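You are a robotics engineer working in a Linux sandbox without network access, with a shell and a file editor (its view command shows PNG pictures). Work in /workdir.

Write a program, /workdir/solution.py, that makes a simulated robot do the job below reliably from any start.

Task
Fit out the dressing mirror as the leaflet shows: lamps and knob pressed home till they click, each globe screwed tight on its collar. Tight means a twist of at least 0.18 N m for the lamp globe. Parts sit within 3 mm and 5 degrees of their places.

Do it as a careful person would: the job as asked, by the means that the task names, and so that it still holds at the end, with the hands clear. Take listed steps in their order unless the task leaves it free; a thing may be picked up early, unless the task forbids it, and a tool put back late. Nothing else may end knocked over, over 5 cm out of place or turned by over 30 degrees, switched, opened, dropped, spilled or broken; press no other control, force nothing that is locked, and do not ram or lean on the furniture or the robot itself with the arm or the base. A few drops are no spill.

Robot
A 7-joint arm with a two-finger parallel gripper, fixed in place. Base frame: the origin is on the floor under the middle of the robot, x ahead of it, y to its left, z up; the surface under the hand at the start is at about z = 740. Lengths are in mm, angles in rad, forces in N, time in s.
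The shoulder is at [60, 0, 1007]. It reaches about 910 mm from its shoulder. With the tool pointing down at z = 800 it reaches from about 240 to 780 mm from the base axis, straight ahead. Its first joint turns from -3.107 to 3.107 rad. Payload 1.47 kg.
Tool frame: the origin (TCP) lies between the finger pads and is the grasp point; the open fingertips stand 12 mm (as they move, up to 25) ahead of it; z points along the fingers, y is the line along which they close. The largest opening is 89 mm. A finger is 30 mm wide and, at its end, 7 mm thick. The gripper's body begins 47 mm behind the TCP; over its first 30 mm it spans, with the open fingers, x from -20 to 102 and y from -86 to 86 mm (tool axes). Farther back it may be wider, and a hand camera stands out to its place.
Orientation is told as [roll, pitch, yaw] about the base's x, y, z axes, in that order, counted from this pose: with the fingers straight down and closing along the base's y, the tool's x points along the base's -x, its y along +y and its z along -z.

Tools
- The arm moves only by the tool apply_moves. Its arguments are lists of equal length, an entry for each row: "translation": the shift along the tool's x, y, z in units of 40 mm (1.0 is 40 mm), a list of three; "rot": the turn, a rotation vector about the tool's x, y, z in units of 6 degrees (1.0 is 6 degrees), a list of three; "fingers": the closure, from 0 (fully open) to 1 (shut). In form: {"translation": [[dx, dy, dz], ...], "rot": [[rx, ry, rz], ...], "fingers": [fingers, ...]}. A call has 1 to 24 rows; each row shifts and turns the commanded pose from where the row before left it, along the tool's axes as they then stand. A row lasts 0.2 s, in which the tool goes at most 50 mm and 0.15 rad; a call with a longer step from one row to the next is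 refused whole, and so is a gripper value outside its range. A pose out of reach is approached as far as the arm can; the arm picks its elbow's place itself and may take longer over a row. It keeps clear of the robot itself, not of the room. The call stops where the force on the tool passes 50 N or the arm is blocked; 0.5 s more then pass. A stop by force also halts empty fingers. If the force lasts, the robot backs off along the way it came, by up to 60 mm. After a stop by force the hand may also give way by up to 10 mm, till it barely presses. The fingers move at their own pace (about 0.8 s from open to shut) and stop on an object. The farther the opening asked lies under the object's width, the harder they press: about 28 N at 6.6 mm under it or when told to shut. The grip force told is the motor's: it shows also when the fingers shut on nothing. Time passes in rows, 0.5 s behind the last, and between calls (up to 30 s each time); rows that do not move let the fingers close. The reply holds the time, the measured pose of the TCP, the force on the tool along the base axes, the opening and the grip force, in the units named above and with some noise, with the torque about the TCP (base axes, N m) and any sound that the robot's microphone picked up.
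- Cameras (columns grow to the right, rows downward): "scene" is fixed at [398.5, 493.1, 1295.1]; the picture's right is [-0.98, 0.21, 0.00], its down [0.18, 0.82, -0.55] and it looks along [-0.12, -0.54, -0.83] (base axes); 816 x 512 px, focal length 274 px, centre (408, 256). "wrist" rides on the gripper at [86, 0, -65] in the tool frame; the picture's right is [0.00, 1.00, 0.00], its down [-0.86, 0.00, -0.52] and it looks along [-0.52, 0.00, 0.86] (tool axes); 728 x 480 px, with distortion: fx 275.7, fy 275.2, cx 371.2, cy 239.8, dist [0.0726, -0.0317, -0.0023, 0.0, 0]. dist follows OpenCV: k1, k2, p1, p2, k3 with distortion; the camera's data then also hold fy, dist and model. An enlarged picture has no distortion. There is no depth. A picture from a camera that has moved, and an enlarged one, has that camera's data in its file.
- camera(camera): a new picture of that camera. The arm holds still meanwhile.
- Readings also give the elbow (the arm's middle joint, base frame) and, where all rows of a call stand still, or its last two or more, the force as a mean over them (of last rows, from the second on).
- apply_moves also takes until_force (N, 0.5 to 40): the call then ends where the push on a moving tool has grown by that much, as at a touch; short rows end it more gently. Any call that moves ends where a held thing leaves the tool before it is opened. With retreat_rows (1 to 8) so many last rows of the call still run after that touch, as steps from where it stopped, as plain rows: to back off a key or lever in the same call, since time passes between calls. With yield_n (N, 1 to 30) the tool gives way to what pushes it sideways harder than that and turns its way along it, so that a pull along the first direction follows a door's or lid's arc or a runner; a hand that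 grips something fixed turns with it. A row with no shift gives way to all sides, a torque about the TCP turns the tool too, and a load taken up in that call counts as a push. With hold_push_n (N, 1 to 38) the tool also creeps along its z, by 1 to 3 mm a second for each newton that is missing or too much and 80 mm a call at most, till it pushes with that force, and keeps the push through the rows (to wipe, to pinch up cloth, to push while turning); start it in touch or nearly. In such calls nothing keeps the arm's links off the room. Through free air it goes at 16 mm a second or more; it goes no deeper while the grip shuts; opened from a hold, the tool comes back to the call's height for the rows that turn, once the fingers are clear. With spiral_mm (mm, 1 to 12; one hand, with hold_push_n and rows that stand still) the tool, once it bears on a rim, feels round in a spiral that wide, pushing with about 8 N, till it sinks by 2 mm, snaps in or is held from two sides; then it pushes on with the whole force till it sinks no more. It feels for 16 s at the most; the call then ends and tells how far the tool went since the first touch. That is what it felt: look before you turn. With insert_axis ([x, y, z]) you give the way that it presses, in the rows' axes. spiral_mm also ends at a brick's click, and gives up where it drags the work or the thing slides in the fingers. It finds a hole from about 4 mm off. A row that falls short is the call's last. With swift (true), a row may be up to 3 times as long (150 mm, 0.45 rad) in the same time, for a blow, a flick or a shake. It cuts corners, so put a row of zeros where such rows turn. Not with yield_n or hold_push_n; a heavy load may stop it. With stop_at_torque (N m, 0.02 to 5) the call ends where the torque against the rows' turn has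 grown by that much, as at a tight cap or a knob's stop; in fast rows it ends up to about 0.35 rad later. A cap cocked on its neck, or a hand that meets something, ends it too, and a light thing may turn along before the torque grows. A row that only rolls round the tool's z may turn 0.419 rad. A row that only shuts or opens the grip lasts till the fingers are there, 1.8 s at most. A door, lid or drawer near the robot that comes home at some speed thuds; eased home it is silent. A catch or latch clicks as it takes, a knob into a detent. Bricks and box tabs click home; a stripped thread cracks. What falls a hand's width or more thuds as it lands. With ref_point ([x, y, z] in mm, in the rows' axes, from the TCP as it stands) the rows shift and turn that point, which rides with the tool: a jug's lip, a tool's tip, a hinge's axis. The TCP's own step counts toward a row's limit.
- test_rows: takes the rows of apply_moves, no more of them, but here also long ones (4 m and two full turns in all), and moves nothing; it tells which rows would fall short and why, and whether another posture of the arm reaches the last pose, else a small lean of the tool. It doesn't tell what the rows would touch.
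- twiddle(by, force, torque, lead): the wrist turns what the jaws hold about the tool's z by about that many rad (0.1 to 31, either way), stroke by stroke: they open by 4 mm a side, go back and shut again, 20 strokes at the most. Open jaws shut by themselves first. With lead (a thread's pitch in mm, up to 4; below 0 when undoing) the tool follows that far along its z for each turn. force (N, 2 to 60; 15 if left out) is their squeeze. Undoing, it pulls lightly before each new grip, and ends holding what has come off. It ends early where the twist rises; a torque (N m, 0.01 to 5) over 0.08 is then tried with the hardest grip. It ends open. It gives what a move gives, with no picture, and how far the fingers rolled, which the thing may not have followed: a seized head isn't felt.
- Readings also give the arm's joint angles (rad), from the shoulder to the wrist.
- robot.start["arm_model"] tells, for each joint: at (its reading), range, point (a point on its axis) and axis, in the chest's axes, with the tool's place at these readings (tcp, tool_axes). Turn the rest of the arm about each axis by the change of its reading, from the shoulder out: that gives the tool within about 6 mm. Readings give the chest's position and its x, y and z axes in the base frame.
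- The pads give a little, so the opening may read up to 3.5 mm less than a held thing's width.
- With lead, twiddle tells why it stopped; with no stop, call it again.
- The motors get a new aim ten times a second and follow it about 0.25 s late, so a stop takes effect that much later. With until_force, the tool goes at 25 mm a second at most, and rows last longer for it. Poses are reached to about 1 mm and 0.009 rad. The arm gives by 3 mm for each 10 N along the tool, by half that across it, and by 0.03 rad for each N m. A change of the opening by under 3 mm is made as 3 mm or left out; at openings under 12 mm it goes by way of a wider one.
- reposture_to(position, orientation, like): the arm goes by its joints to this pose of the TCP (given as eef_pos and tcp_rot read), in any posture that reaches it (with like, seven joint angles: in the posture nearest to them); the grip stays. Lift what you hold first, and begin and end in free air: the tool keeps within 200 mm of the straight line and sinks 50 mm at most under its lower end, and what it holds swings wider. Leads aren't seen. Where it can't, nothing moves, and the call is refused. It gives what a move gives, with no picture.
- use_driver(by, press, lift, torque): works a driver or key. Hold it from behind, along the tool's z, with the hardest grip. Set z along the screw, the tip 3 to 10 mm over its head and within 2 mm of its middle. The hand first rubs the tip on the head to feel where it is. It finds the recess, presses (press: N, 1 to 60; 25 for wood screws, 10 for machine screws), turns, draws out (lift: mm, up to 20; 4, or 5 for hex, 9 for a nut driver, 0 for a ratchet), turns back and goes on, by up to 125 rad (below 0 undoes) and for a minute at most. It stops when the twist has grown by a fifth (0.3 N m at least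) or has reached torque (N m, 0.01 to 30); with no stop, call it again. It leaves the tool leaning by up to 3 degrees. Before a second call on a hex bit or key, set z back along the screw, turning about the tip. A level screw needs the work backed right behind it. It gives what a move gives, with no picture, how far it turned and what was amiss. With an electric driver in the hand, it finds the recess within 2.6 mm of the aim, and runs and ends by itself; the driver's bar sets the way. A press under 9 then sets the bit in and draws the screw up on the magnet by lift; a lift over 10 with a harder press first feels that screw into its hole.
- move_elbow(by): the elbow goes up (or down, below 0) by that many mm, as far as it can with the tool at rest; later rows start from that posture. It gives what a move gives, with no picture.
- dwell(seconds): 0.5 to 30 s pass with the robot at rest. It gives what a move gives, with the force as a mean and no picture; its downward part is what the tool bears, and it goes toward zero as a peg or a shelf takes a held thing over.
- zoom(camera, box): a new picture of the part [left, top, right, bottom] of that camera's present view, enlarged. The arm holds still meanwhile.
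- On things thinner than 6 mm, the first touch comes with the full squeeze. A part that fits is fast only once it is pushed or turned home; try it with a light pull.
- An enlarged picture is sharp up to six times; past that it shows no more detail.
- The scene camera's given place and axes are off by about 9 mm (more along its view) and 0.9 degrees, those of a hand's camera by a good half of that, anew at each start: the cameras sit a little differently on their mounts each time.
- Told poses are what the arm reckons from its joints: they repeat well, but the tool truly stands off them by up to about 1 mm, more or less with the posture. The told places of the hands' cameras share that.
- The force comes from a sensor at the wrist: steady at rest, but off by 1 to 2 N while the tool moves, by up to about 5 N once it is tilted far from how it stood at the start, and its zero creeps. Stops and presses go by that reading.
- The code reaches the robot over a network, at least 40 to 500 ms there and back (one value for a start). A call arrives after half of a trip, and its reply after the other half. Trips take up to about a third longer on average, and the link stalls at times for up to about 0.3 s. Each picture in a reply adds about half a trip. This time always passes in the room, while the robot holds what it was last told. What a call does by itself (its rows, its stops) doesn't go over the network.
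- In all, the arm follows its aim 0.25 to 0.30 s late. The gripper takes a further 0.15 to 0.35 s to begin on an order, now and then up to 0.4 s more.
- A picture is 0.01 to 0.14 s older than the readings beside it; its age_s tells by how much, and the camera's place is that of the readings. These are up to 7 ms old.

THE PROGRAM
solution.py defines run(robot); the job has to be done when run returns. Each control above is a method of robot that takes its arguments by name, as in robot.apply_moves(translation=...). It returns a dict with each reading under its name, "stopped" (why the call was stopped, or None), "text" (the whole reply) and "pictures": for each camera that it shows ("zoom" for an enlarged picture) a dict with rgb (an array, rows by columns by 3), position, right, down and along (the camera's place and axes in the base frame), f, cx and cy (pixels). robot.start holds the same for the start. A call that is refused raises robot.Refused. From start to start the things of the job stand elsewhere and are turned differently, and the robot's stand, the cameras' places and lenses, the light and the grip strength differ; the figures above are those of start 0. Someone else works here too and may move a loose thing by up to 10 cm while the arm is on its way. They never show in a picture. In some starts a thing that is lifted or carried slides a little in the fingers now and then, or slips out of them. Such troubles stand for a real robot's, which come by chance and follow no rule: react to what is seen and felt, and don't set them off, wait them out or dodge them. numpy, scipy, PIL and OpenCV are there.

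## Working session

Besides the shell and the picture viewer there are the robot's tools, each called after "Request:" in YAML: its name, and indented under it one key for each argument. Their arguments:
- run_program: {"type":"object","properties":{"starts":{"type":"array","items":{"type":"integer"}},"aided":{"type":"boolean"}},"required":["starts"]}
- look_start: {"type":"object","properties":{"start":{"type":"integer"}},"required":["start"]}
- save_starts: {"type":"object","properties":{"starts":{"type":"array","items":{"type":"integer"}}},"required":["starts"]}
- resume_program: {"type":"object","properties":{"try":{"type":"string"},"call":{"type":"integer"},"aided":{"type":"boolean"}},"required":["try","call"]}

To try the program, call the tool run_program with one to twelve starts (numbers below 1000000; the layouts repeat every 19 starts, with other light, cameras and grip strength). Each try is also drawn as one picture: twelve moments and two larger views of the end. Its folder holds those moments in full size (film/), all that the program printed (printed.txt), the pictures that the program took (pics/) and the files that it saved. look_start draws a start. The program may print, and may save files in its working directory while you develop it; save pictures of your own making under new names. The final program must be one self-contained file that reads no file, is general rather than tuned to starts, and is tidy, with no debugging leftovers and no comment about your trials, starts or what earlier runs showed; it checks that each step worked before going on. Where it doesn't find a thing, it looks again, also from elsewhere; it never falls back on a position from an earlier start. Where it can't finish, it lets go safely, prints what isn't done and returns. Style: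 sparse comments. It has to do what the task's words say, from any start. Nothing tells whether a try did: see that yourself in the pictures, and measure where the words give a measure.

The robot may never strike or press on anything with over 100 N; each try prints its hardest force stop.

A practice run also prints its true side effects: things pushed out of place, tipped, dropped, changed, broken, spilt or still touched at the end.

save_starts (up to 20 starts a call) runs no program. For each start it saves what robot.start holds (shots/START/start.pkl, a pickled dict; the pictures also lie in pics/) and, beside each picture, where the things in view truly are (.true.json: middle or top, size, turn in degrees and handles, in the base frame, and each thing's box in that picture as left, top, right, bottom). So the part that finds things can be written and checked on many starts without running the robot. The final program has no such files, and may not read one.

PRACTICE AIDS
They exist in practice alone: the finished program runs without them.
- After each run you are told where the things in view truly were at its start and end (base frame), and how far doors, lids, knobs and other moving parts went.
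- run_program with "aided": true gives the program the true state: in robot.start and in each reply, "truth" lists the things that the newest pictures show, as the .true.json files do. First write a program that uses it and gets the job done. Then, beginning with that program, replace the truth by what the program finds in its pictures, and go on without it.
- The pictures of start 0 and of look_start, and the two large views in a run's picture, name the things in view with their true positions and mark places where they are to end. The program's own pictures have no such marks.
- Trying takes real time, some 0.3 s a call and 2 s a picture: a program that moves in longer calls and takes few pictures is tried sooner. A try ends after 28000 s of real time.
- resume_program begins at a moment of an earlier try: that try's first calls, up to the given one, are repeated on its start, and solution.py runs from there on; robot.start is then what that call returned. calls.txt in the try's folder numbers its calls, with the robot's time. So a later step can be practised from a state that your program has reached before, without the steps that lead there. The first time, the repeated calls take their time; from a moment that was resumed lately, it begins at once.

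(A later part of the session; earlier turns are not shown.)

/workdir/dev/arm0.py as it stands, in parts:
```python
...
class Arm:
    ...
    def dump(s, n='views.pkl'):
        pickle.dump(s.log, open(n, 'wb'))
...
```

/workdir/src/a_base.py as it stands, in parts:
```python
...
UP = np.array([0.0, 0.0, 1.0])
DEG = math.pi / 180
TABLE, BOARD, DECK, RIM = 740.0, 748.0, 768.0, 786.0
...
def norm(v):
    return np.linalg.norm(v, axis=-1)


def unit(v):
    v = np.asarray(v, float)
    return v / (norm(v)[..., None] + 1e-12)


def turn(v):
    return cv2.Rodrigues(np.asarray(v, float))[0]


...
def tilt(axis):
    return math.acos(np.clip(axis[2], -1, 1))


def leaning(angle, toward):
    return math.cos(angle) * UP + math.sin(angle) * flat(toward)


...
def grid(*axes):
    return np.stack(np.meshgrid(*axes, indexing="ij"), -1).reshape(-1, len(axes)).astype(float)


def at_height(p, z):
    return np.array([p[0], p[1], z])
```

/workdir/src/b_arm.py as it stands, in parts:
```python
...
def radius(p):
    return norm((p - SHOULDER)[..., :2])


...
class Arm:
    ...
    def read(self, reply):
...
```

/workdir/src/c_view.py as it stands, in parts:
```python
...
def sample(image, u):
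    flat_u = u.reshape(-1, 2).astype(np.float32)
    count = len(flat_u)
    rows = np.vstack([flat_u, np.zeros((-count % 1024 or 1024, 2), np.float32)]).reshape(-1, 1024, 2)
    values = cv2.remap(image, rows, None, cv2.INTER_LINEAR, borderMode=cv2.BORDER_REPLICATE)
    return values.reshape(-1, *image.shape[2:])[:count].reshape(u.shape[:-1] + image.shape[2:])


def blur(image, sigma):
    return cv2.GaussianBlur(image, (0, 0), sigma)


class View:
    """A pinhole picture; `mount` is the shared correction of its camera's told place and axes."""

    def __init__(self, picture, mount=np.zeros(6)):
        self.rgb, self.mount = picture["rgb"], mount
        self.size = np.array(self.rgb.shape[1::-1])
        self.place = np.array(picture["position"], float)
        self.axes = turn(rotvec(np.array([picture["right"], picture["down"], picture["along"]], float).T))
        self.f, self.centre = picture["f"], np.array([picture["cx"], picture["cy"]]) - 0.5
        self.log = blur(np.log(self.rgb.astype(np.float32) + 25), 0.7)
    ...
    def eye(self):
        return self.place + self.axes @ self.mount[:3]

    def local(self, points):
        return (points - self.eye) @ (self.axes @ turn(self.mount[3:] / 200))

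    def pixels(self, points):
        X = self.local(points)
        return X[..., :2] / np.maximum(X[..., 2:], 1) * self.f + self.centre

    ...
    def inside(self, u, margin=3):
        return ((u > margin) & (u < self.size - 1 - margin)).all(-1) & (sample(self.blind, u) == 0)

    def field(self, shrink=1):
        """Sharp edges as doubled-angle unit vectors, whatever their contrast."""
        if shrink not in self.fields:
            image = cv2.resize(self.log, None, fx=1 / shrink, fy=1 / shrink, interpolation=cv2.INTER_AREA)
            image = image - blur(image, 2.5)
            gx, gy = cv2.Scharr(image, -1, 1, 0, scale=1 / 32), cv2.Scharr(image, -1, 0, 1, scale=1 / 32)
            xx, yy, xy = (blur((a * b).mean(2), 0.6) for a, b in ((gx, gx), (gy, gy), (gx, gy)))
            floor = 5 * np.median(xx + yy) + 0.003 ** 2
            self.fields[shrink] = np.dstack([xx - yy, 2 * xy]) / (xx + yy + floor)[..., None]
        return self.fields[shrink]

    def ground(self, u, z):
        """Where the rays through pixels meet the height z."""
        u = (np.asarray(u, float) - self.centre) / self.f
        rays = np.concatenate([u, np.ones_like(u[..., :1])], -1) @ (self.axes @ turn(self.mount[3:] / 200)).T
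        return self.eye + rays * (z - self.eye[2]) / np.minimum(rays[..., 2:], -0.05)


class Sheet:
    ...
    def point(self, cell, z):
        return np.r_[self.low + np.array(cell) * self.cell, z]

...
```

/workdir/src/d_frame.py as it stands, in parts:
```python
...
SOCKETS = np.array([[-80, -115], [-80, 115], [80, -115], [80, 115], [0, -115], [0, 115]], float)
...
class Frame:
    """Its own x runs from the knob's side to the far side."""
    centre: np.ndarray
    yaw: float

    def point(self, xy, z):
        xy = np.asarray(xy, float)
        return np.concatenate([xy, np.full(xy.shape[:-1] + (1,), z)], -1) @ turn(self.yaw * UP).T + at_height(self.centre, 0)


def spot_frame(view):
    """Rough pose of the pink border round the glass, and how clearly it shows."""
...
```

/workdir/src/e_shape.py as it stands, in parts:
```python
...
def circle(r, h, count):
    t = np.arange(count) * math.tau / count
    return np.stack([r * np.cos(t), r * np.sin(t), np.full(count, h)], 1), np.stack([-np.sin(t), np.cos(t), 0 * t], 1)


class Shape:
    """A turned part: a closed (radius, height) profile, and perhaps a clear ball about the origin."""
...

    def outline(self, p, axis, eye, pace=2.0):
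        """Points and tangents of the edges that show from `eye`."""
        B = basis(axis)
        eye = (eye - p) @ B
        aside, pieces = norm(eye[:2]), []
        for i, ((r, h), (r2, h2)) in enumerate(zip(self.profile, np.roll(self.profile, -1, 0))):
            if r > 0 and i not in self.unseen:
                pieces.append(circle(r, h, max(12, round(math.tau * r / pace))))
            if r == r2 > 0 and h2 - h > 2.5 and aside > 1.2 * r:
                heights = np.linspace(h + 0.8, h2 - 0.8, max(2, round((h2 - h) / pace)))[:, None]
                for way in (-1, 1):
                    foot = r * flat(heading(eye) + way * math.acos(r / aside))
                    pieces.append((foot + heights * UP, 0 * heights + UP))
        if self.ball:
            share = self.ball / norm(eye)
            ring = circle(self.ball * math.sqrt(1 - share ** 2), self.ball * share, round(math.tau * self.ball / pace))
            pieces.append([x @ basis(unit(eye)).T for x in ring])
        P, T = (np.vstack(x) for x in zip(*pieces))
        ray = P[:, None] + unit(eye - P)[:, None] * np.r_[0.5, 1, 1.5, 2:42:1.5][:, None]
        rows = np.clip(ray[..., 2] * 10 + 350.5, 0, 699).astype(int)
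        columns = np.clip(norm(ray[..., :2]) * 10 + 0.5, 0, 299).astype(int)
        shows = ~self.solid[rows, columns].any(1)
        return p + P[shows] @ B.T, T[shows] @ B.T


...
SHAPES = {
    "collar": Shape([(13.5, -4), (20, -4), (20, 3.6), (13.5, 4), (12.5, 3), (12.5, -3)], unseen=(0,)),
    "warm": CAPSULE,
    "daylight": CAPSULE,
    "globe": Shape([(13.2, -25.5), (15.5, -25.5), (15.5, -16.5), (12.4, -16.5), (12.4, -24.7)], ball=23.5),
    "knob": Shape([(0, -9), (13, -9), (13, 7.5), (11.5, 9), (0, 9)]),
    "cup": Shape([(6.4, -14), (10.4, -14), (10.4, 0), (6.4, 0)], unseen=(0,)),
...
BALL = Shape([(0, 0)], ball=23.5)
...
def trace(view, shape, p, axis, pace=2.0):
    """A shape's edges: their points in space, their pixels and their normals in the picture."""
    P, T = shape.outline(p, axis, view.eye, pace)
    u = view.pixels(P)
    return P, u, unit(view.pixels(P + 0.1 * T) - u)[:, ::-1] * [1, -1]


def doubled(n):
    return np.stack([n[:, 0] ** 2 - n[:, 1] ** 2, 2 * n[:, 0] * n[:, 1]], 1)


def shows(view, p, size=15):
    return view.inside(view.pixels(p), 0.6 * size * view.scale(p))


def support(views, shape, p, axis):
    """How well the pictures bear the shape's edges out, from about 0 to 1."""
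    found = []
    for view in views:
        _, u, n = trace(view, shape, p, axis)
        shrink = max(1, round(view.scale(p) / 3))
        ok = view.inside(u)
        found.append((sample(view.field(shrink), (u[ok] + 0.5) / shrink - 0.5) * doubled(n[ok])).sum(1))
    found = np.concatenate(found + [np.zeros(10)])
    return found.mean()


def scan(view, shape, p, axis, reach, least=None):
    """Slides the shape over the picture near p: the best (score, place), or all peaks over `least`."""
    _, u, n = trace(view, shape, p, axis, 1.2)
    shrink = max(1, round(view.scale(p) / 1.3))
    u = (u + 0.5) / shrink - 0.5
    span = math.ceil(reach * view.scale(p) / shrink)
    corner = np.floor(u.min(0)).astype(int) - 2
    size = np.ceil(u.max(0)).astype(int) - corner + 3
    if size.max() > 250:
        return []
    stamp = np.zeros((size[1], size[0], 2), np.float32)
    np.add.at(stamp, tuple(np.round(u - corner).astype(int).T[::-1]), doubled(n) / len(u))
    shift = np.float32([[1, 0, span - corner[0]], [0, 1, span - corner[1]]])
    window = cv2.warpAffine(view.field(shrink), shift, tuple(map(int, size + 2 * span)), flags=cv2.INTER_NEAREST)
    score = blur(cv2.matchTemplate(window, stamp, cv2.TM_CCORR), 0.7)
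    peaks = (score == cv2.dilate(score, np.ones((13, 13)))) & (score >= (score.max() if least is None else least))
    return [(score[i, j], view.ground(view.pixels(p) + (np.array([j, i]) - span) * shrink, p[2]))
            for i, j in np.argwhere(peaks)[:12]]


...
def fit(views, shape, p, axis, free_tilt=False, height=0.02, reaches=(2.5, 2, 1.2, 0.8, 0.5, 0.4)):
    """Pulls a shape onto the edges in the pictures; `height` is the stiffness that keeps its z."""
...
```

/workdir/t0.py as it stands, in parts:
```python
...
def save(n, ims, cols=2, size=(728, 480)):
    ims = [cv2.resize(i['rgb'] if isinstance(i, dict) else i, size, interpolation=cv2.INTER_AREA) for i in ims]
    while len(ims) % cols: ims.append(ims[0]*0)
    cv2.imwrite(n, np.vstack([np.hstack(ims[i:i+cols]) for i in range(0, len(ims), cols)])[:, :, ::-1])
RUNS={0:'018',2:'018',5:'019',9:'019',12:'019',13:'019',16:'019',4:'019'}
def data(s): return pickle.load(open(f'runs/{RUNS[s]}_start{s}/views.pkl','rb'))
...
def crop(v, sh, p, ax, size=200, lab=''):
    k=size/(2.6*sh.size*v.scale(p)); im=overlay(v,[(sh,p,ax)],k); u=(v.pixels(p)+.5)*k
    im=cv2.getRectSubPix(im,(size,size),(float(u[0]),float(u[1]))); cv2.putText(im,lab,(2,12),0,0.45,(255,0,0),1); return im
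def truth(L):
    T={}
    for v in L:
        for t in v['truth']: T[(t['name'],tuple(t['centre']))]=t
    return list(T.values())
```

View /workdir/my/o.png

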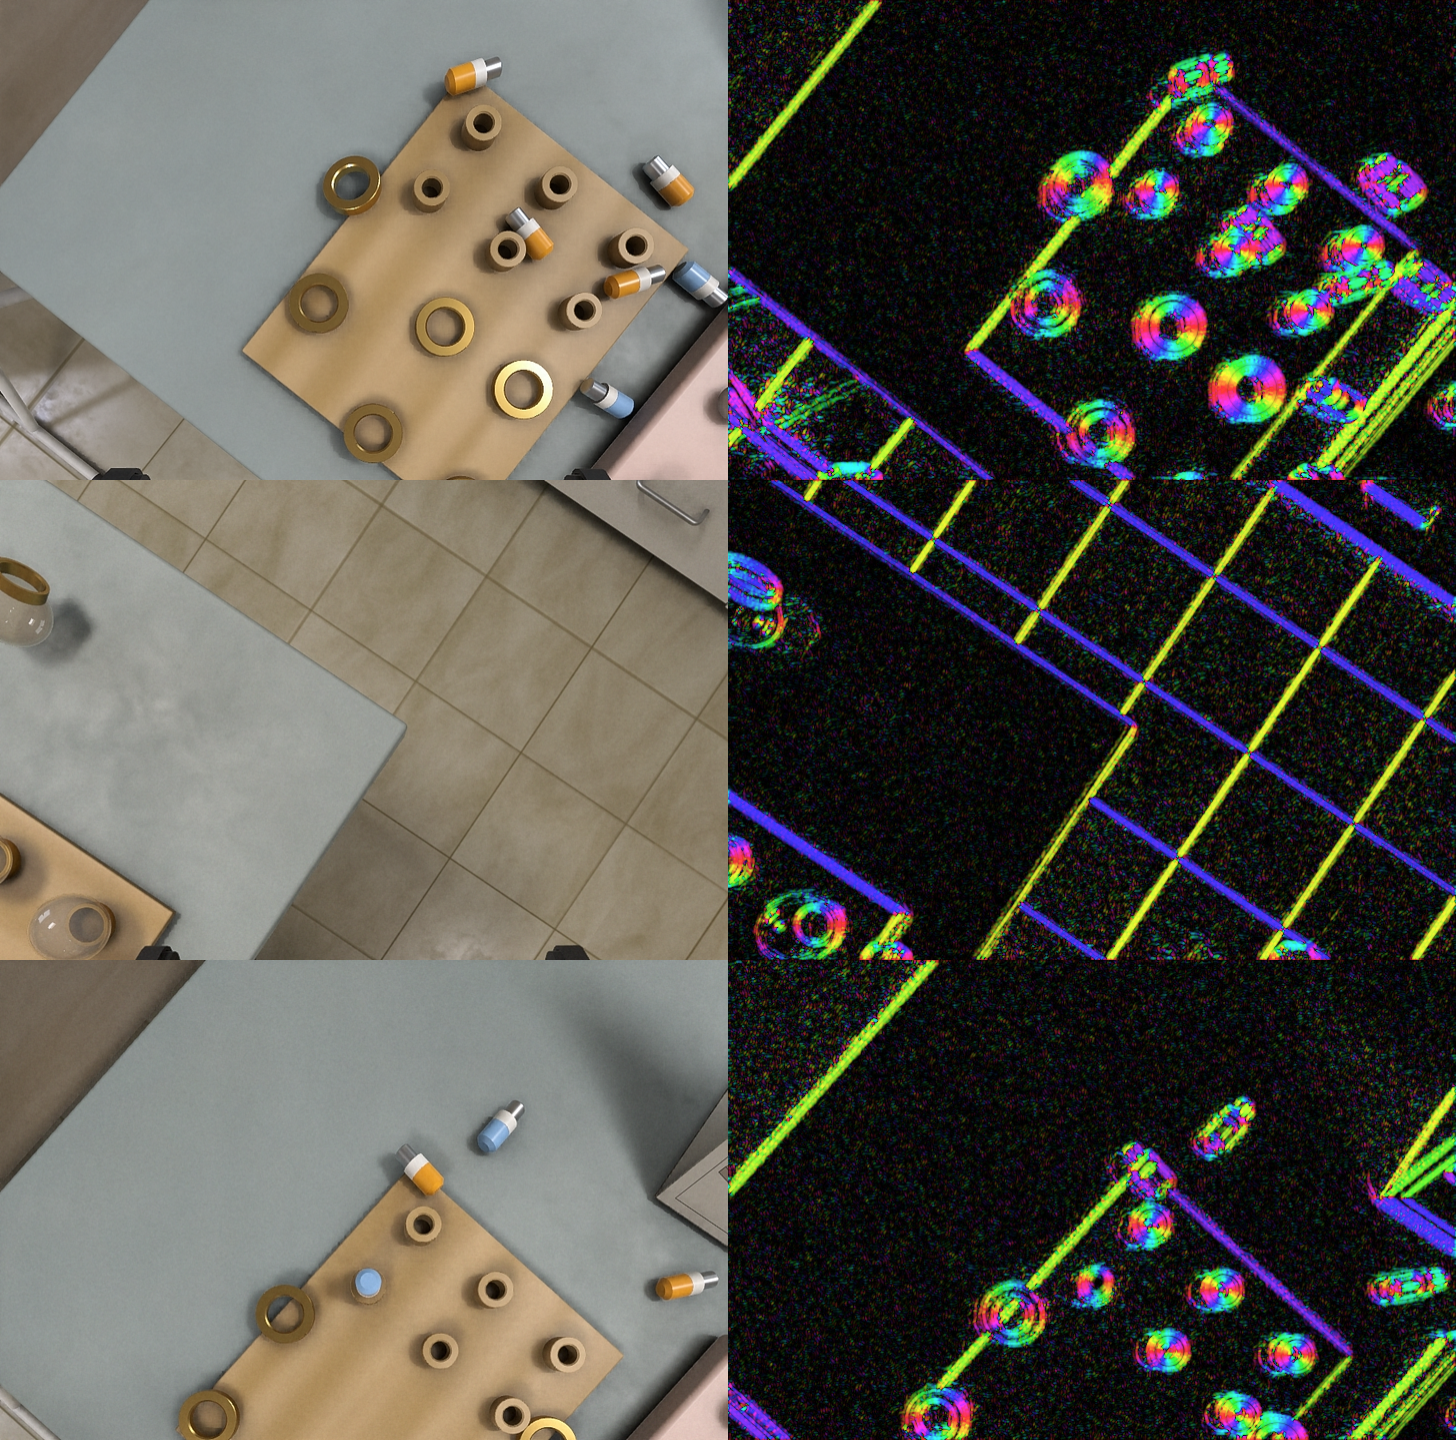

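```bash
cd /workdir; python3 - <<'E'
s=open('src/c_view.py').read()
a=s.index("            image = image - blur(image, 2.5)"); b=s.index("        return self.fields[shrink]")
s=s[:a]+'''            gx, gy = cv2.Scharr(image, -1, 1, 0, scale=1 / 32), cv2.Scharr(image, -1, 0, 1, scale=1 / 32)
            xx, yy, xy = (blur((a * b).mean(2), 0.5) for a, b in ((gx, gx), (gy, gy), (gx, gy)))
            sharp = np.maximum((gx * (gx - blur(gx, 2)) + gy * (gy - blur(gy, 2))).mean(2), 0)
            floor = 6 * np.median(sharp) + 0.003 ** 2 + 0.25 * cv2.dilate(sharp, np.ones((5, 5)))
            share = 1.25 * sharp / (sharp + floor) / (xx + yy + 1e-9)
            self.fields[shrink] = np.dstack([xx - yy, 2 * xy]) * share[..., None]
'''+s[b:]
open('src/c_view.py','w').write(s)
s=open('src/d_frame.py').read()
s=s.replace('''    centre: np.ndarray
    yaw: float
''','''    centre: np.ndarray
    yaw: float
    level: float = 0.0
''')
s=s.replace("+ at_height(self.centre, 0)","+ at_height(self.centre, self.level)")
s+='''def sight_sockets(views, frame, shapes, reach):
    """For every socket that shows near its expected place: the view, its number and its pixel."""
    sightings = []
    for view in views:
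        for number, (p, shape) in enumerate(zip(frame.point(SOCKETS, RIM), shapes)):
            for _, p in scan(view, shape, p, UP, reach) if shows(view, p, 20) else []:
                p, _ = fit([view], shape, p, UP, height=1e3, reaches=(1.5, 0.8, 0.5))
                if support([view], shape, p, UP) > 0.3:
                    sightings.append((view, number, view.pixels(p)))
    return sightings


def adjust(frame, sightings, mount=None):
    """Fits the frame, and the camera's mount if one is given, to sightings; also gives their misses in mm."""
    def posed(x):
        if mount is not None:
            mount[:] = x[3:]
        return Frame(at_height(x, DECK), x[2] / 100)

    def misses(x):
        places = posed(x).point(SOCKETS, RIM)
        return np.array([(view.pixels(places[i]) - u) / view.scale(places[i]) for view, i, u in sightings])

    x = np.r_[frame.centre[:2], 100 * frame.yaw, [] if mount is None else mount]
    for scale in (3, 0.5):
        x = least_squares(lambda x: np.r_[misses(x).ravel(), 0.03 * x[3:]], x, loss="cauchy", f_scale=scale).x
    return posed(x), norm(misses(x))


'''
open('src/d_frame.py','w').write(s)
E
cat >> t0.py <<'E'
def calib(s, verbose=False, use=None):
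    L=data(s); mount=np.zeros(6); V=[View(v,mount) for v in L]
    fr,q=spot_frame(V[0]); use=use or (range(5) if s in (5,12) else range(len(V)))
    for reach in (20,6):
        S=sight_sockets([V[i] for i in use],fr,[SOCKET]*6,reach); fr,m=adjust(fr,S,mount)
    if verbose: print(s,round(q,2),fr.centre,round(fr.yaw/DEG-90,1),[(t['centre'],t['yaw']) for t in L[0]['truth'] if 'frame' in t['name']],mount,len(m),np.percentile(m,[50,90,100]))
    return L,V,fr,mount
E
cat > t1.py <<'E'
exec(open('t0.py').read())
for s in RUNS:
    t=time.time(); calib(s,True); calib(s,True,range(4)); print(time.time()-t)
E
python3 t1.py
```

```text
0 0.48 [575.13 165.   768.  ] -90.1 [([575.0, 165.0, 763.0], -90.0)] [ 0.71  4.09  7.51 -0.16  2.02  0.6 ] 32 [0.44 1.12 1.95]
0 0.48 [575.14 165.15 768.  ] -92.2 [([575.0, 165.0, 763.0], -90.0)] [ 0.18  3.66  7.24 -0.56 -0.14  7.75] 19 [0.31 1.04 2.65]
2.5707578659057617
2 0.49 [422.08 413.39 768.  ] -119.9 [([422.0, 414.0, 763.0], -120.0)] [ 3.97 -0.99  5.    0.97 -0.83 -0.36] 35 [0.17 0.45 0.66]
2 0.49 [422.23 413.31 768.  ] -119.4 [([422.0, 414.0, 763.0], -120.0)] [ 4.16 -1.16  4.95  0.88 -0.38 -2.2 ] 20 [0.14 0.33 0.44]
2.4527952671051025
5 0.59 [552.49  61.23 768.  ] -90.2 [([553.0, 62.0, 763.0], -90.0)] [ 0.47 -2.68  1.73 -0.88 -1.21 -2.2 ] 20 [0.22 0.54 1.04]
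5 0.59 [552.4   61.18 768.  ] -90.6 [([553.0, 62.0, 763.0], -90.0)] [ 0.29 -2.99  1.63 -1.08 -1.57 -0.58] 19 [0.23 0.52 0.81]
1.9740617275238037
9 0.55 [382.23 408.78 768.  ] 43.3 [([382.0, 409.0, 763.0], 43.0)] [ 1.64  3.34  2.96  1.84 -0.11  1.02] 37 [0.2  0.45 0.53]
9 0.55 [382.16 408.77 768.  ] 43.6 [([382.0, 409.0, 763.0], 43.0)] [ 1.9   3.29  3.01  1.84  0.13 -0.06] 20 [0.19 0.34 0.36]
2.5065054893493652
12 0.52 [465.06 402.01 768.  ] -38.2 [([465.0, 402.0, 763.0], -38.0)] [ 0.75  1.43 -7.08 -0.27 -0.68  0.45] 21 [0.08 0.14 0.22]
12 0.52 [465.06 402.   768.  ] -38.2 [([465.0, 402.0, 763.0], -38.0)] [ 0.64  1.56 -7.04 -0.19 -0.57  0.3 ] 20 [0.07 0.15 0.18]
1.8842072486877441
13 0.49 [443.44 460.12 768.  ] -45.9 [([444.0, 461.0, 763.0], -46.0)] [ 2.33  4.1   5.04  0.27 -0.53 -0.34] 31 [0.21 0.49 0.91]
13 0.49 [443.41 460.06 768.  ] -46.4 [([444.0, 461.0, 763.0], -46.0)] [ 1.24  4.14  5.07  0.25 -0.35  1.18] 18 [0.21 0.31 0.36]
2.274627685546875
16 0.51 [360.68 452.74 768.  ] -45.1 [([361.0, 453.0, 763.0], -45.0)] [ 3.45  1.24 -3.18 -0.44 -1.11  0.54] 24 [0.13 0.22 0.39]
16 0.51 [360.7  452.76 768.  ] -45.0 [([361.0, 453.0, 763.0], -45.0)] [ 3.45  0.94 -3.27 -0.63 -0.99  0.19] 19 [0.11 0.17 0.21]
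1.8028068542480469
4 0.49 [393.72 419.14 768.  ] -47.1 [([393.0, 420.0, 763.0], -47.0)] [-4.02 -0.84  8.21  0.9   1.15  2.97] 32 [0.2  0.44 0.6 ]
4 0.49 [393.72 419.15 768.  ] -46.7 [([393.0, 420.0, 763.0], -47.0)] [-3.39 -0.31  8.38  1.25  1.28  1.3 ] 19 [0.24 0.47 0.62]
2.2971930503845215
```

```bash
cd /workdir; cat > t1.py <<'E'
exec(open('t0.py').read())
for s in (0,2,9,13,16,4):
    L,V,fr,mount=calib(s); S=sight_sockets(V,fr,[SOCKET]*6,6); m0=mount.copy(); f0=[v.f for v in V]
    def res(x):
        mount[:]=x[3:9]
        for v,f in zip(V,f0): v.f=f*(1+x[9]/1000*use[0])
        P=Frame(at_height(x,DECK),x[2]/100,x[10]*use[1]).point(SOCKETS+np.sign(SOCKETS)*x[11:13]*use[2],RIM)
        return np.r_[np.array([(v.pixels(P[i])-u)/v.scale(P[i]) for v,i,u in S]).ravel(),x[9:]*1e-3]
    for use in ((0,0,0),(1,0,0),(0,1,0),(0,0,1),(1,1,0)):
        r=least_squares(res,np.r_[fr.centre[:2],fr.yaw*100,m0,0,0,0,0],loss='cauchy',f_scale=.5); print(s,use,r.x[3:],round(np.sqrt((r.fun**2).mean()),3))
    if s==0:
        use=(0,0,0); e=res(np.r_[fr.centre[:2],fr.yaw*100,m0,0,0,0,0])[:-4].reshape(-1,2)
        for j,v in enumerate(V): print(j,[ (i,tuple(e[k].round(1).tolist())) for k,(w,i,u) in enumerate(S) if w is v])
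E
python3 t1.py
```

```text
0 (0, 0, 0) [ 0.69  4.09  7.53 -0.16  2.03  0.61  0.    0.    0.    0.  ] 0.473
0 (1, 0, 0) [  0.8    3.42  10.42  -0.59   2.03   0.57 -12.57   0.     0.     0.  ] 0.468
0 (0, 1, 0) [ 0.59  3.28  8.57 -0.45  2.07  0.72  0.   -1.42  0.    0.  ] 0.383
0 (0, 0, 1) [ 0.7   3.97  7.73 -0.18  2.02  0.61 -0.    0.   -0.06 -0.19] 0.453
0 (1, 1, 0) [ 0.59  3.25  8.79 -0.48  2.07  0.71 -1.02 -1.4   0.    0.  ] 0.383
0 [(0, (0.5, 0.2)), (1, (0.4, 0.2)), (2, (0.5, 0.2)), (4, (0.5, 0.2)), (5, (0.4, 0.2))]
1 [(0, (0.0, 0.0)), (1, (-0.0, 0.0)), (3, (-0.2, 0.2)), (5, (-0.1, 0.1))]
2 [(0, (-0.2, 0.1)), (2, (-0.1, -0.0)), (3, (-0.4, 0.2)), (4, (-0.2, 0.0))]
3 [(0, (-0.3, -0.7)), (1, (-1.1, -0.8)), (2, (-0.4, -1.1)), (3, (-1.2, -1.5)), (4, (-0.4, -0.9)), (5, (-1.2, -1.1))]
4 [(0, (-0.2, 0.2))]
5 [(0, (0.6, 0.1))]
6 [(0, (0.4, 0.2))]
7 [(0, (0.4, -0.0))]
8 []
9 [(1, (0.3, -0.4))]
10 [(0, (0.3, 0.0)), (1, (0.1, -0.0)), (4, (0.3, -0.0))]
11 [(0, (0.5, 0.1)), (4, (0.4, 0.1))]
12 []
13 []
14 []
15 [(2, (-0.4, -0.3))]
16 [(3, (-0.6, -0.3)), (5, (-0.5, -0.2))]
17 []
18 []
2 (0, 0, 0) [ 3.97 -0.99  5.    0.97 -0.83 -0.36  0.    0.    0.    0.  ] 0.193
2 (1, 0, 0) [ 3.98 -0.91  4.37  1.01 -0.84 -0.36  2.54  0.    0.    0.  ] 0.19
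2 (0, 1, 0) [ 3.96 -1.03  5.07  0.95 -0.83 -0.35  0.   -0.08  0.    0.  ] 0.193
2 (0, 0, 1) [ 4.01 -0.94  4.99  1.   -0.85 -0.37  0.    0.   -0.02  0.04] 0.191
2 (1, 1, 0) [ 3.96 -0.96  4.32  0.99 -0.83 -0.35  3.17 -0.13  0.    0.  ] 0.189
9 (0, 0, 0) [ 1.64  3.34  2.97  1.84 -0.11  1.02  0.    0.    0.    0.  ] 0.187
9 (1, 0, 0) [ 1.64  3.24  3.58  1.78 -0.11  1.02 -2.45  0.    0.    0.  ] 0.185
9 (0, 1, 0) [ 1.65  3.22  3.28  1.81 -0.12  1.03  0.   -0.36  0.    0.  ] 0.177
9 (0, 0, 1) [ 1.62  3.33  3.02  1.84 -0.09  1.03 -0.   -0.   -0.02 -0.03] 0.188
9 (1, 1, 0) [ 1.65  3.2   3.42  1.8  -0.12  1.03 -0.59 -0.35  0.    0.  ] 0.176
13 (0, 0, 0) [ 2.33  4.1   5.04  0.27 -0.54 -0.35  0.    0.    0.    0.  ] 0.223
13 (1, 0, 0) [ 2.33  4.06  5.45  0.24 -0.53 -0.35 -1.74  0.    0.    0.  ] 0.223
13 (0, 1, 0) [ 2.33  4.09  5.07  0.27 -0.54 -0.35  0.   -0.04  0.    0.  ] 0.223
13 (0, 0, 1) [ 2.22  4.16  5.21  0.34 -0.47 -0.31 -0.    0.   -0.04 -0.1 ] 0.22
13 (1, 1, 0) [ 2.33  4.06  5.45  0.24 -0.53 -0.35 -1.69 -0.01  0.    0.  ] 0.223
16 (0, 0, 0) [ 3.44  1.23 -3.18 -0.44 -1.11  0.55  0.    0.    0.    0.  ] 0.107
16 (1, 0, 0) [ 3.44  1.24 -3.24 -0.44 -1.11  0.55  0.26  0.    0.    0.  ] 0.107
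16 (0, 1, 0) [ 3.41  1.05 -2.82 -0.5  -1.05  0.45  0.   -0.39  0.    0.  ] 0.072
16 (0, 0, 1) [ 3.38  1.3  -3.34 -0.44 -1.06  0.56  0.    0.    0.07  0.06] 0.106
16 (1, 1, 0) [ 3.4   1.13 -3.34 -0.45 -1.06  0.47  2.23 -0.4   0.    0.  ] 0.07
4 (0, 0, 0) [-4.02 -0.84  8.22  0.91  1.15  2.97  0.    0.    0.    0.  ] 0.19
4 (1, 0, 0) [-4.03 -0.75  7.66  0.96  1.15  2.97  2.37  0.    0.    0.  ] 0.189
4 (0, 1, 0) [-4.03 -0.6   7.69  0.96  1.16  2.97  0.    0.61  0.    0.  ] 0.154
4 (0, 0, 1) [-4.04 -0.84  8.18  0.9   1.17  2.98  0.   -0.   -0.    0.03] 0.19
4 (1, 1, 0) [-4.03 -0.62  7.8   0.95  1.16  2.97 -0.5   0.62  0.    0.  ] 0.154
```

```bash
cd /workdir; python3 - <<'E'
s=open('src/d_frame.py').read()
s=s.replace("    level: float = 0.0\n","").replace("at_height(self.centre, self.level)","at_height(self.centre, 0)")
s=s.replace("0.03 * x[3:]]","0.05 * x[3:]]")
open('src/d_frame.py','w').write(s)
s=open('src/c_view.py').read()
s=s.replace("mount=np.zeros(6)","mount=np.zeros(7)").replace("return self.place + self.axes @ self.mount[:3]","return self.place + self.axes @ self.mount[:3] - self.mount[6] * UP").replace("self.mount[3:]","self.mount[3:6]")
s=s.replace('''"""A pinhole picture; `mount` is the shared correction of its camera's told place and axes."""''','''"""A pinhole picture; `mount` corrects the camera's told place, its axes and the arm's told height."""''')
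open('src/c_view.py','w').write(s)
s=open('t0.py').read()
s=s.replace("mount=np.zeros(6)","mount=np.zeros(7)")
open('t0.py','w').write(s)
E
cat > t1.py <<'E'
exec(open('t0.py').read())
ims=[]
for s in (0,2,9,13,16,4):
    L,V,fr,mount=calib(s,True); P=fr.point(SOCKETS,RIM); p=min(P,key=lambda p:norm(V[5].pixels(p)-V[5].size/2))
    out=[]
    for v in V[4:8]:
        q,_=fit([v],SOCKET,p,UP,height=0.001,reaches=(1.5,1,.6,.4,.4,.3,.3)); out.append(q-p)
    print('   ',*out)
    ims+=[crop(v,SOCKET,fit([v],SOCKET,p,UP,height=0.001)[0],UP,260,'%.2f'%support([v],SOCKET,p,UP)) for v in V[4:6]]
save('my/o.png',ims,6,(260,260))
E
python3 t1.py
```

```text
0 0.48 [575.23 165.   768.  ] -90.1 [([575.0, 165.0, 763.0], -90.0)] [ 0.62  3.24  8.57 -0.48  2.04  0.7  -1.44] 32 [0.43 0.9  1.39]
    [ 1.25 -0.05  0.22] [0.54 0.16 0.04] [-0.13  0.41  0.09] [-0.5  -0.3   0.04]
2 0.49 [422.08 413.4  768.  ] -119.9 [([422.0, 414.0, 763.0], -120.0)] [ 3.95 -1.03  5.06  0.95 -0.82 -0.35 -0.07] 35 [0.17 0.45 0.67]
    [-0.37  0.12 -0.14] [-0.04 -0.01  0.06] [0.11 0.07 0.02] [ 0.13  0.17 -0.15]
9 0.55 [382.25 408.81 768.  ] 43.3 [([382.0, 409.0, 763.0], 43.0)] [ 1.65  3.2   3.28  1.8  -0.12  1.03 -0.37] 37 [0.19 0.41 0.51]
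    [-0.36  0.37  0.07] [-0.36 -0.08  0.01] [ 0.06 -0.2  -0.05] [0.06 0.09 0.14]
13 0.49 [443.44 460.12 768.  ] -45.9 [([444.0, 461.0, 763.0], -46.0)] [ 2.32  4.08  5.07  0.26 -0.53 -0.34 -0.04] 31 [0.21 0.49 0.88]
    [-0.34 -0.63 -0.48] [0.31 0.32 0.21] [-0.03 -0.06 -0.22] [-0.2   0.22 -0.37]
16 0.51 [360.71 452.79 768.  ] -45.0 [([361.0, 453.0, 763.0], -45.0)] [ 3.41  1.04 -2.81 -0.51 -1.05  0.44 -0.4 ] 24 [0.09 0.15 0.17]
    [-0.03 -0.31  0.19] [0.09 0.07 0.27] [-0.06  0.12  0.07] [ 0.01  0.03 -0.17]
4 0.49 [393.69 419.1  768.  ] -47.1 [([393.0, 420.0, 763.0], -47.0)] [-4.01 -0.61  7.67  0.96  1.15  2.96  0.62] 32 [0.19 0.32 0.44]
    [-0.33 -0.15 -0.28] [ 0.05 -0.1  -0.11] [ 0.22  0.03 -0.18] [ 0.1   0.1  -0.13]
```

View /workdir/my/o.png

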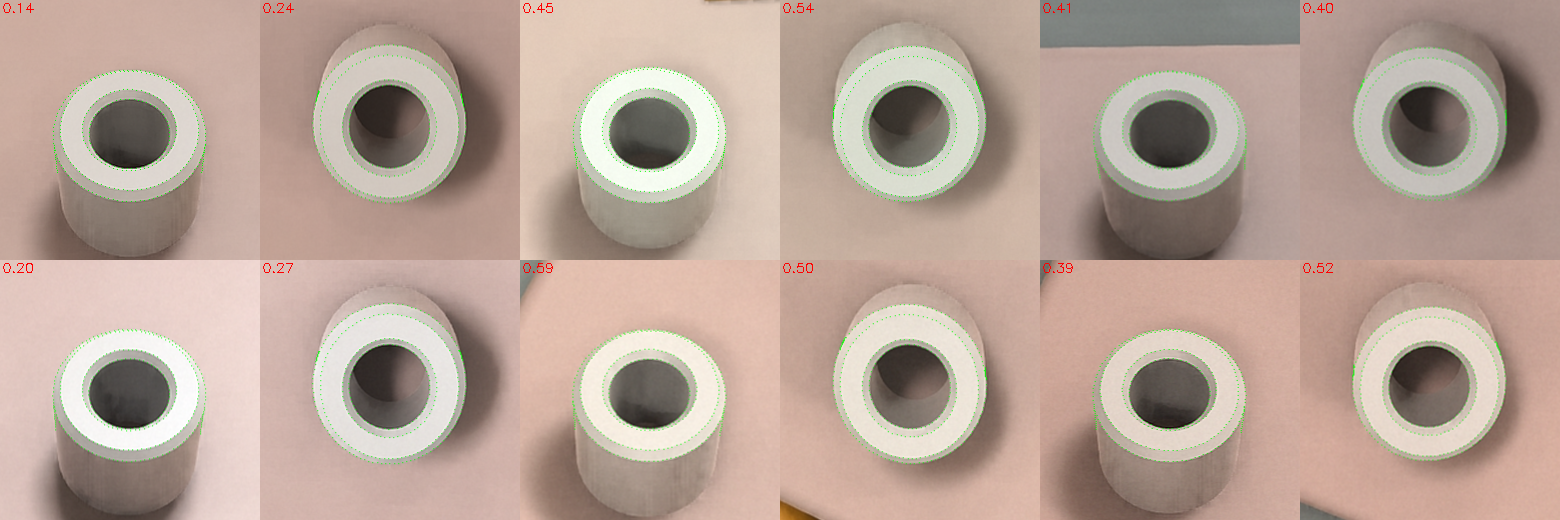

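```bash
cd /workdir; python3 - <<'E'
s=open('src/e_shape.py').read()
a=s.index("def support("); b=s.index("def scan(")
s=s[:a]+'''def support(views, shape, p, axis):
    """How well the pictures bear the shape's edges out, from about 0 to 1."""
    total, count = 0.0, 10
    for view in views:
        _, u, n = trace(view, shape, p, axis)
        shrink = max(1, round(view.scale(p) / 2.2))
        ok = view.inside(u)
        u = (u[ok] + 0.5) / shrink - 0.5 + grid([-0.6, 0, 0.6], [-0.6, 0, 0.6])[:, None]
        total += (sample(view.field(shrink), u) * doubled(n[ok])).sum((1, 2)).max()
        count += ok.sum()
    return total / count


'''+s[b:]
s=s.replace('''"knob": Shape([(0, -9), (13, -9), (13, 7.5), (11.5, 9), (0, 9)]),''','''"knob": Shape([(0, 3), (3.3, 3), (3.3, -9), (13, -9), (13, 7.5), (11.5, 9), (0, 9)], unseen=(1,)),''')
s=s.replace('''    def outline(self''','''    def below(self, axis):
        """How far it reaches down from its origin."""
        return max(self.ball, (self.profile @ [norm(axis[:2]), -axis[2]]).max())

    def outline(self''')
open('src/e_shape.py','w').write(s)
E
cat > src/f_detect.py <<'E'
# ---------------------------------------------------------------- loose parts

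LAMPS = ("warm", "daylight")


def fan(*rings):
    return [leaning(angle * DEG, i * math.tau / count) for angle, count in rings for i in range(count)]


LAMP_AXES = fan((0, 1), (90, 24), (65, 12), (115, 12))
AXES = {
    "collar": fan((0, 1), (20, 8)),
    "warm": LAMP_AXES,
    "daylight": LAMP_AXES,
    "globe": fan((0, 1), (20, 6), (78, 24), (105, 20), (135, 16), (159, 10), (180, 1)),
    "knob": fan((0, 1), (22, 6), (90, 16), (180, 1)),
    "cup": [UP],
}


@dataclass(eq=False)
class Part:
    kind: str
    p: np.ndarray
    axis: np.ndarray
    score: float = 1.0
    failures: int = 0

    @property
    def shape(self):
        return SHAPES[self.kind]

    @property
    def bottom(self):
        return self.p[2] - self.shape.below(self.axis)

    def spine(self):
        """Points along its middle, and its thickness round them."""
        if self.kind in LAMPS:
            return self.p + np.linspace(-12, 12, 5)[:, None] * self.axis, 8
        return self.p[None], {"collar": 20, "globe": 22, "knob": 13, "cup": 10}[self.kind]

    def overlaps(self, other):
        (a, ra), (b, rb) = self.spine(), other.spine()
        if {self.kind, other.kind} & {"cup"} and any(x.kind in LAMPS and tilt(x.axis) < 0.5 for x in (self, other)):
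            return False
        return norm(a[:, None] - b).min() < max(ra, rb) + 0.25 * min(ra, rb)


def warmth(log):
    return log[..., 0] - log[..., 2]


def tint(view, p, axis):
    """How much warmer a lamp's head looks than its white band."""
    side = unit(np.cross(axis, view.eye - p))
    front = np.cross(side, axis)
    ring = np.array([front * math.cos(a) + side * math.sin(a) for a in np.linspace(-0.9, 0.9, 7)]) * 8
    head, band = (np.median(warmth(sample(view.log, view.pixels(p + ring + np.array(heights)[:, None, None] * axis))))
                  for heights in ((5, 9, 13, 17), (-4, -2.5, -1)))
    return head - band


def likeness(views, kind, p, axis):
    score = support(views, SHAPES[kind], p, axis)
    if kind in LAMPS:
        share = np.median([tint(view, p, axis) for view in views]) / (0.7 if kind == "warm" else -0.25)
        score *= np.clip(share, 0.3 + 0.5 * (tilt(axis) < 0.3), 1)
    return score


def settle(views, kind, p, reach, axes=None):
    """The best fitting part of that kind near p, or None."""
    shape = SHAPES[kind]
    views = sorted((v for v in views if shows(v, p, shape.size)), key=lambda v: norm(v.eye - p) / v.f)[:4]
    if not views:
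        return None
    guesses = [(score, q, axis) for axis in axes or AXES[kind] for score, q in scan(views[0], shape, p, axis, reach)]
    best = None
    for _, q, axis in sorted(guesses, key=lambda guess: -guess[0])[:4 if kind in LAMPS else 2]:
        q, axis = fit(views[:1], shape, q, axis, kind != "cup", 0.3, (2.5, 1.5, 1))
        if len(views) > 1:
            ray = (views[0].eye - q) / (views[0].eye - q)[2]
            q = max((q + rise * ray for rise in np.arange(-12, 19, 2)), key=lambda q: support(views, shape, q, axis))
        q, axis = fit(views, shape, q, axis, kind != "cup", reaches=(1.5, 1, 0.7, 0.5, 0.4))
        part = Part(kind, q, axis, likeness(views, kind, q, axis))
        if best is None or part.score > best.score:
            best = part
    return best


def hints(view, white):
    """Places in one picture that are worth a closer fit: (strength, kind, place, reach)."""
    found = []
    for u in grid(np.arange(60, view.size[0], 121), np.arange(60, view.size[1], 120)):
        for kind, shape, z, reach in (("collar", SHAPES["collar"], 750, 8), ("globe", SHAPES["globe"], 771, 8),
                                      ("globe", BALL, 765, 8), ("knob", SHAPES["knob"], 755, 8),
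                                      ("cup", SHAPES["cup"], 762, 4)):
            p = view.ground(u, z)
            if 250 < radius(p) < 960:
                found += [(score, kind, q, reach) for score, q in scan(view, shape, p, UP, 64 / view.scale(p), 0.15)]
    shade = warmth(view.log) - white
    for kind, mask in (("warm", shade > 1.05), ("daylight", shade < -0.25)):
        depth = cv2.distanceTransform((mask & (view.blind == 0)).astype(np.uint8), cv2.DIST_L2, 5)
        for row, column in np.argwhere((depth == cv2.dilate(depth, np.ones((15, 15)))) & (depth > 2.5)):
            p = view.ground([column, row], 756)
            if 2.5 < depth[row, column] / view.scale(p) < 11:
                found.append((0.3 + view.log[row, column].max() / 50, kind, p, 16))
    return found


def find_parts(views, white, allowed):
    """All loose parts that the pictures show where `allowed` holds, likeliest first."""
    tried, parts = [], []
    for _, kind, p, reach in sorted((h for view in views for h in hints(view, white)), key=lambda h: -h[0]):
        guess = Part(kind, p, UP)
        if not allowed(p) or any(k == kind and norm(q - p) < 7 for k, q in tried):
            continue
        if any(x.score > 0.5 and norm(x.spine()[0] - p).min() < 0.8 * x.spine()[1] for x in parts):
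            continue
        tried.append((kind, p))
        part = settle(views, kind, p, reach)
        if part and part.score > 0.2 and TABLE - 5 < part.bottom < RIM:
            parts.append(part)
    kept = []
    for part in sorted(parts, key=lambda x: -x.score):
        if not any(part.overlaps(other) for other in kept):
            kept.append(part)
    return kept


E
cat > t1.py <<'E'
exec(open('t0.py').read())
from multiprocessing import Pool
cv2.setNumThreads(1)
def one(s):
    L,V,fr,mount=calib(s); t=time.time()
    white=np.median([warmth(sample(V[0].log,V[0].pixels(p+circle(9,0,20)[0]))) for p in fr.point(SOCKETS,RIM) if shows(V[0],p)])
    def allowed(p):
        x=(p-fr.centre)@turn(fr.yaw*UP); return (abs(x[0])>120 or abs(x[1])>150) and 250<radius(p)<900
    P=find_parts(V[:4]+V[8:],white,allowed); T=truth(L[8:]); out=f'== {s} white {white:.2f} time {time.time()-t:.1f}\n'; ims=[]
    for k in SHAPES:
        out+=k+': '
        for x in P:
            if x.kind==k:
                d=[(norm(x.p-t['centre']),t) for t in T if k in t['name']]; d=min(d,key=lambda a:a[0]) if d else (99,None)
                out+='%.2f'%x.score+('(%.1f,%d/%d) '%(d[0],tilt(x.axis)/DEG,d[1]['tilt']) if d[0]<9 else ' ')
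        out+='\n'
    for t in T:
        if 'frame' not in t['name'] and not any(x.kind in t['name'] and norm(x.p-t['centre'])<9 for x in P): out+='MISSED %s %s %s\n'%(t['name'],t['centre'],t['tilt'])
    pickle.dump([(x.kind,x.p,x.axis,x.score) for x in P],open(f'my/parts{s}.pkl','wb'))
    return out
with Pool(2) as p:
    for o in p.imap(one,[int(a) for a in sys.argv[1:]] or list(RUNS)): print(o,end='')
E
export OMP_NUM_THREADS=1 OPENBLAS_NUM_THREADS=1; python3 t1.py 0 13 5 12
```

```text
== 0 white 0.08 time 207.6
collar: 0.66(1.5,0/0) 0.66(1.2,0/0) 0.65(1.2,14/15) 0.64(2.8,17/18) 0.62(0.9,3/0) 0.61(1.5,0/0) 0.21 
warm: 0.51(0.7,90/90) 0.47(1.9,90/90) 0.37(3.9,92/90) 0.37 
daylight: 0.53(1.3,90/90) 0.35(2.6,89/90) 
globe: 0.69(1.6,158/159) 0.55 0.52 0.51(1.8,0/0) 0.50 0.50 0.50 0.50 0.50 0.50(1.4,0/0) 0.50 0.49 0.49 0.48 0.48 0.48 0.48 0.47 0.47 0.47 0.47 0.47 0.47 0.47 0.47 0.47 0.46 0.46 0.46 0.46 0.46 0.46 0.45 0.45 0.45 0.45 0.45 0.45 0.44 0.44 0.44 0.43 0.42 0.42 0.42 0.42 0.41 0.41 0.40 0.40 0.40 0.40 0.40(0.1,1/0) 0.40 0.40 0.39 0.39 0.39 0.38 0.38 0.38 0.38 0.38 0.38 0.38 0.38 0.38 0.38 0.37 0.37 0.37 0.37 0.36 0.36 0.36 0.36 0.36 0.35 0.35 0.35 0.34 0.34 0.33 0.33 0.31 0.31 0.31 0.30 0.30 0.29 0.28 0.28 0.28 0.28 0.28 0.27 0.26 0.26 0.26 0.26 0.26 0.25 0.25 0.25 0.25 0.25 0.25 0.25 0.24 0.24 0.24 0.24 0.23 0.23 0.23 0.23 0.23 0.22 0.22 0.22 0.22 0.21 
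knob: 0.66 0.53 0.52 0.51 0.51 0.51 0.50 0.50 0.49 0.49 0.49 0.48 0.48 0.48 0.48 0.48 0.48 0.48 0.48 0.47 0.47 0.47 0.47 0.47 0.46 0.46 0.46 0.46 0.46 0.46 0.46 0.46 0.46 0.45 0.44 0.44 0.44 0.44 0.44 0.42 0.42 0.42 0.42 0.42 0.42 0.41 0.41 0.40 0.40 0.40 0.39 0.39 0.38 0.38 0.36 0.35 0.35 0.34 0.34 0.34 0.34 0.32 0.32 0.30 0.30 0.29 0.29 0.29 0.29 0.29 0.29 0.28 0.28 0.28 0.28 0.28 0.27 0.27 0.27 0.27 0.27 0.27 0.26 0.26 0.26 0.25 0.25 0.25 0.24 0.24 0.24 0.24 0.24 0.24 0.24 0.24 0.24 0.24 0.24 0.23 0.23 0.23 0.23 0.23 0.23 0.23 0.22 0.22 0.22 0.22 0.22 0.21 0.21 0.21 0.20 0.20 0.20 0.20 
cup: 0.37 0.36 0.34 0.29 0.28 0.26 0.22 0.21 0.21 
== 13 white 0.03 time 200.3
collar: 0.67(0.9,14/16) 0.64(1.2,0/0) 0.64(1.3,1/0) 0.63(1.7,9/0) 0.63(1.4,0/0) 0.58(0.8,3/0) 
warm: 0.53(1.5,90/90) 0.52(1.7,90/90) 0.50 0.44(1.4,90/90) 
daylight: 0.44(1.2,99/101) 0.43(1.0,89/90) 
globe: 0.65 0.60(1.9,1/0) 0.55(0.9,0/0) 0.55 0.55(1.3,1/0) 0.50 0.48 0.47 0.47 0.47 0.47 0.47 0.46 0.46 0.46 0.46(1.3,0/0) 0.46 0.45 0.45 0.45 0.44 0.44 0.44 0.44 0.44 0.43 0.42 0.41 0.40 0.40 0.40 0.40 0.40 0.40 0.40 0.39 0.39 0.39 0.39 0.38 0.38 0.38 0.38 0.38 0.38 0.38 0.38 0.38 0.37 0.37 0.37 0.37 0.37 0.37 0.37 0.36 0.36 0.36 0.35 0.35 0.35 0.35 0.34 0.34 0.34 0.34 0.33 0.32 0.32 0.32 0.32 0.31 0.31 0.30 0.30 0.30 0.29 0.29 0.29 0.29 0.29 0.28 0.27 0.27 0.26 0.26 0.25 0.25 0.25 0.25 0.24 0.24 0.24 0.24 0.23 0.23 0.23 0.22 0.22 0.22 0.22 0.21 0.21 0.20 
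knob: 0.66 0.52 0.50 0.50 0.49 0.48 0.48 0.48 0.48 0.48 0.47 0.47 0.47 0.47 0.46 0.46 0.46 0.46 0.46 0.46 0.46 0.45 0.45 0.45 0.45 0.45 0.45 0.45 0.44 0.44 0.44 0.44 0.44 0.43 0.43 0.43 0.43 0.42 0.42 0.42 0.42 0.42 0.41 0.41 0.41 0.40 0.40 0.39 0.39 0.38 0.38 0.38 0.37 0.37 0.37 0.37 0.36 0.36 0.36 0.33 0.33 0.33 0.33 0.32 0.32 0.31 0.30 0.30 0.29 0.29 0.29 0.28 0.28 0.28 0.28 0.28 0.27 0.27 0.27 0.27 0.27 0.26 0.26 0.26 0.26 0.26 0.26 0.26 0.26 0.25 0.25 0.25 0.25 0.25 0.25 0.25 0.25 0.25 0.24 0.24 0.24 0.24 0.24 0.24 0.24 0.23 0.23 0.23 0.22 0.22 0.22 0.22 0.22 0.22 0.22 0.22 0.22 0.21 0.21 0.21 0.21 0.21 0.21 0.21 0.21 0.20 
cup: 0.27 0.26 0.24 0.22 0.21 0.20 
== 5 white 0.05 time 151.3
collar: 0.66(1.1,1/0) 0.65(0.9,1/0) 0.64(1.3,14/14) 0.64(0.8,0/0) 0.63(1.1,1/0) 0.60(0.9,1/0) 
warm: 0.55(0.8,91/90) 0.49(0.6,101/102) 0.47(0.8,90/90) 0.45 
daylight: 0.61(1.5,1/0) 0.50(0.7,89/90) 
globe: 0.60 0.58 0.50 0.50 0.48 0.48(1.1,1/0) 0.48 0.48 0.47 0.47 0.47 0.47 0.47 0.46 0.46 0.46 0.46 0.46 0.46 0.46 0.46 0.46 0.46(1.3,77/77) 0.46 0.45 0.45 0.45 0.45 0.45 0.45 0.45 0.44 0.44 0.44 0.44 0.43 0.42 0.41 0.40 0.40 0.40 0.39(0.9,0/0) 0.39 0.39 0.39(1.0,1/0) 0.38 0.38 0.38 0.38 0.38 0.38 0.37 0.37 0.37 0.37 0.36 0.36 0.36 0.36 0.36 0.35 0.35 0.35 0.35 0.35 0.35 0.33 0.33 0.33 0.33 0.33 0.33 0.33 0.33 0.32 0.32 0.32 0.32 0.31 0.31 0.31 0.31 0.30 0.30 0.29 0.29 0.29 0.29 0.27 0.27 0.26 0.25 0.25 0.24 0.24 0.24 0.23 0.23 0.23 0.21 
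knob: 0.61 0.52 0.52 0.52 0.51 0.50 0.50 0.49 0.48 0.48 0.47 0.46 0.46 0.46 0.46 0.45 0.45 0.45 0.44 0.44 0.44 0.43 0.43 0.43 0.42 0.42 0.41 0.41 0.40 0.40 0.40 0.40 0.40 0.39 0.39 0.38 0.38 0.38 0.37 0.37 0.35 0.35 0.35 0.35 0.34 0.33 0.33 0.33 0.32 0.31 0.31 0.31 0.31 0.31 0.31 0.31 0.31 0.30 0.30 0.30 0.30 0.30 0.29 0.28 0.28 0.26 0.26 0.26 0.26 0.26 0.26 0.26 0.25 0.25 0.25 0.25 0.24 0.24 0.23 0.23 0.23 0.23 0.23 0.22 0.22 0.22 0.22 0.22 0.22 0.22 0.22 0.22 0.21 0.21 0.21 0.21 0.21 0.20 0.20 
cup: 0.34 0.32 0.31 0.28 0.26 0.22 0.21 0.21 0.21 
== 12 white 0.07 time 189.9
collar: 0.67(0.7,0/0) 0.65(1.5,1/0) 0.65(0.9,13/14) 0.64(0.7,0/0) 0.64(1.1,0/0) 0.63(1.1,1/0) 
warm: 0.51(6.4,91/90) 0.48 0.47(0.6,90/90) 
daylight: 0.48(0.5,102/103) 0.47(0.7,89/90) 
globe: 0.56 0.51(0.4,0/0) 0.50 0.49 0.49 0.47 0.46 0.46 0.46 0.46 0.45 0.45 0.45 0.45(1.2,0/0) 0.45 0.45 0.45 0.45 0.45 0.44(1.3,1/0) 0.44 0.44 0.43 0.43 0.43 0.43 0.42 0.40(1.2,0/0) 0.39 0.39 0.39 0.39 0.38 0.38 0.38 0.38 0.38 0.38 0.37 0.37 0.37 0.37 0.37 0.37 0.37 0.37 0.37 0.37 0.37 0.37 0.37 0.37 0.37 0.36 0.36 0.36 0.36 0.36 0.36 0.36 0.36 0.36 0.36 0.35 0.35 0.35 0.35 0.35 0.35 0.35 0.35 0.35 0.35 0.35 0.35 0.35 0.34 0.34 0.34 0.34 0.34 0.34 0.33 0.33 0.33 0.32 0.32 0.32 0.32 0.31 0.31 0.31 0.30 0.30 0.30 0.29 0.29 0.28 0.28 0.28 0.28 0.27 0.27 0.27 0.27 0.26 0.26 0.26 0.25 0.25 0.24 0.24 0.24 0.24 0.24 0.23 0.22 0.21 0.21 0.21 0.21 0.21 0.20 
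knob: 0.57 0.51 0.51 0.51 0.50 0.50 0.49 0.49 0.49 0.48 0.48 0.47 0.47 0.47 0.47 0.47 0.46 0.46 0.46 0.44 0.44 0.44 0.43 0.42 0.42 0.42 0.42 0.41 0.40 0.40 0.40 0.40 0.39 0.39 0.39 0.38 0.38 0.38 0.38 0.38 0.38 0.37 0.37 0.37 0.37 0.34 0.34 0.34 0.33 0.33 0.33 0.33 0.33 0.32 0.32 0.31 0.31 0.31 0.30 0.30 0.30 0.29 0.29 0.29 0.29 0.29 0.28 0.28 0.28 0.28 0.27 0.27 0.27 0.27 0.27 0.27 0.27 0.27 0.27 0.27 0.26 0.26 0.26 0.26 0.26 0.25 0.25 0.24 0.24 0.24 0.23 0.23 0.23 0.23 0.23 0.23 0.23 0.23 0.22 0.22 0.22 0.22 0.22 0.22 0.22 0.21 0.21 0.21 0.21 0.21 0.21 0.21 0.21 0.21 0.21 0.21 0.21 0.21 0.21 0.21 0.21 0.20 0.20 0.20 0.20 0.20 0.20 0.20 0.20 0.20 
cup: 0.33 0.25 0.23 0.22 
MISSED warm lamp capsule [350.0, 541.0, 748.0] 90
```

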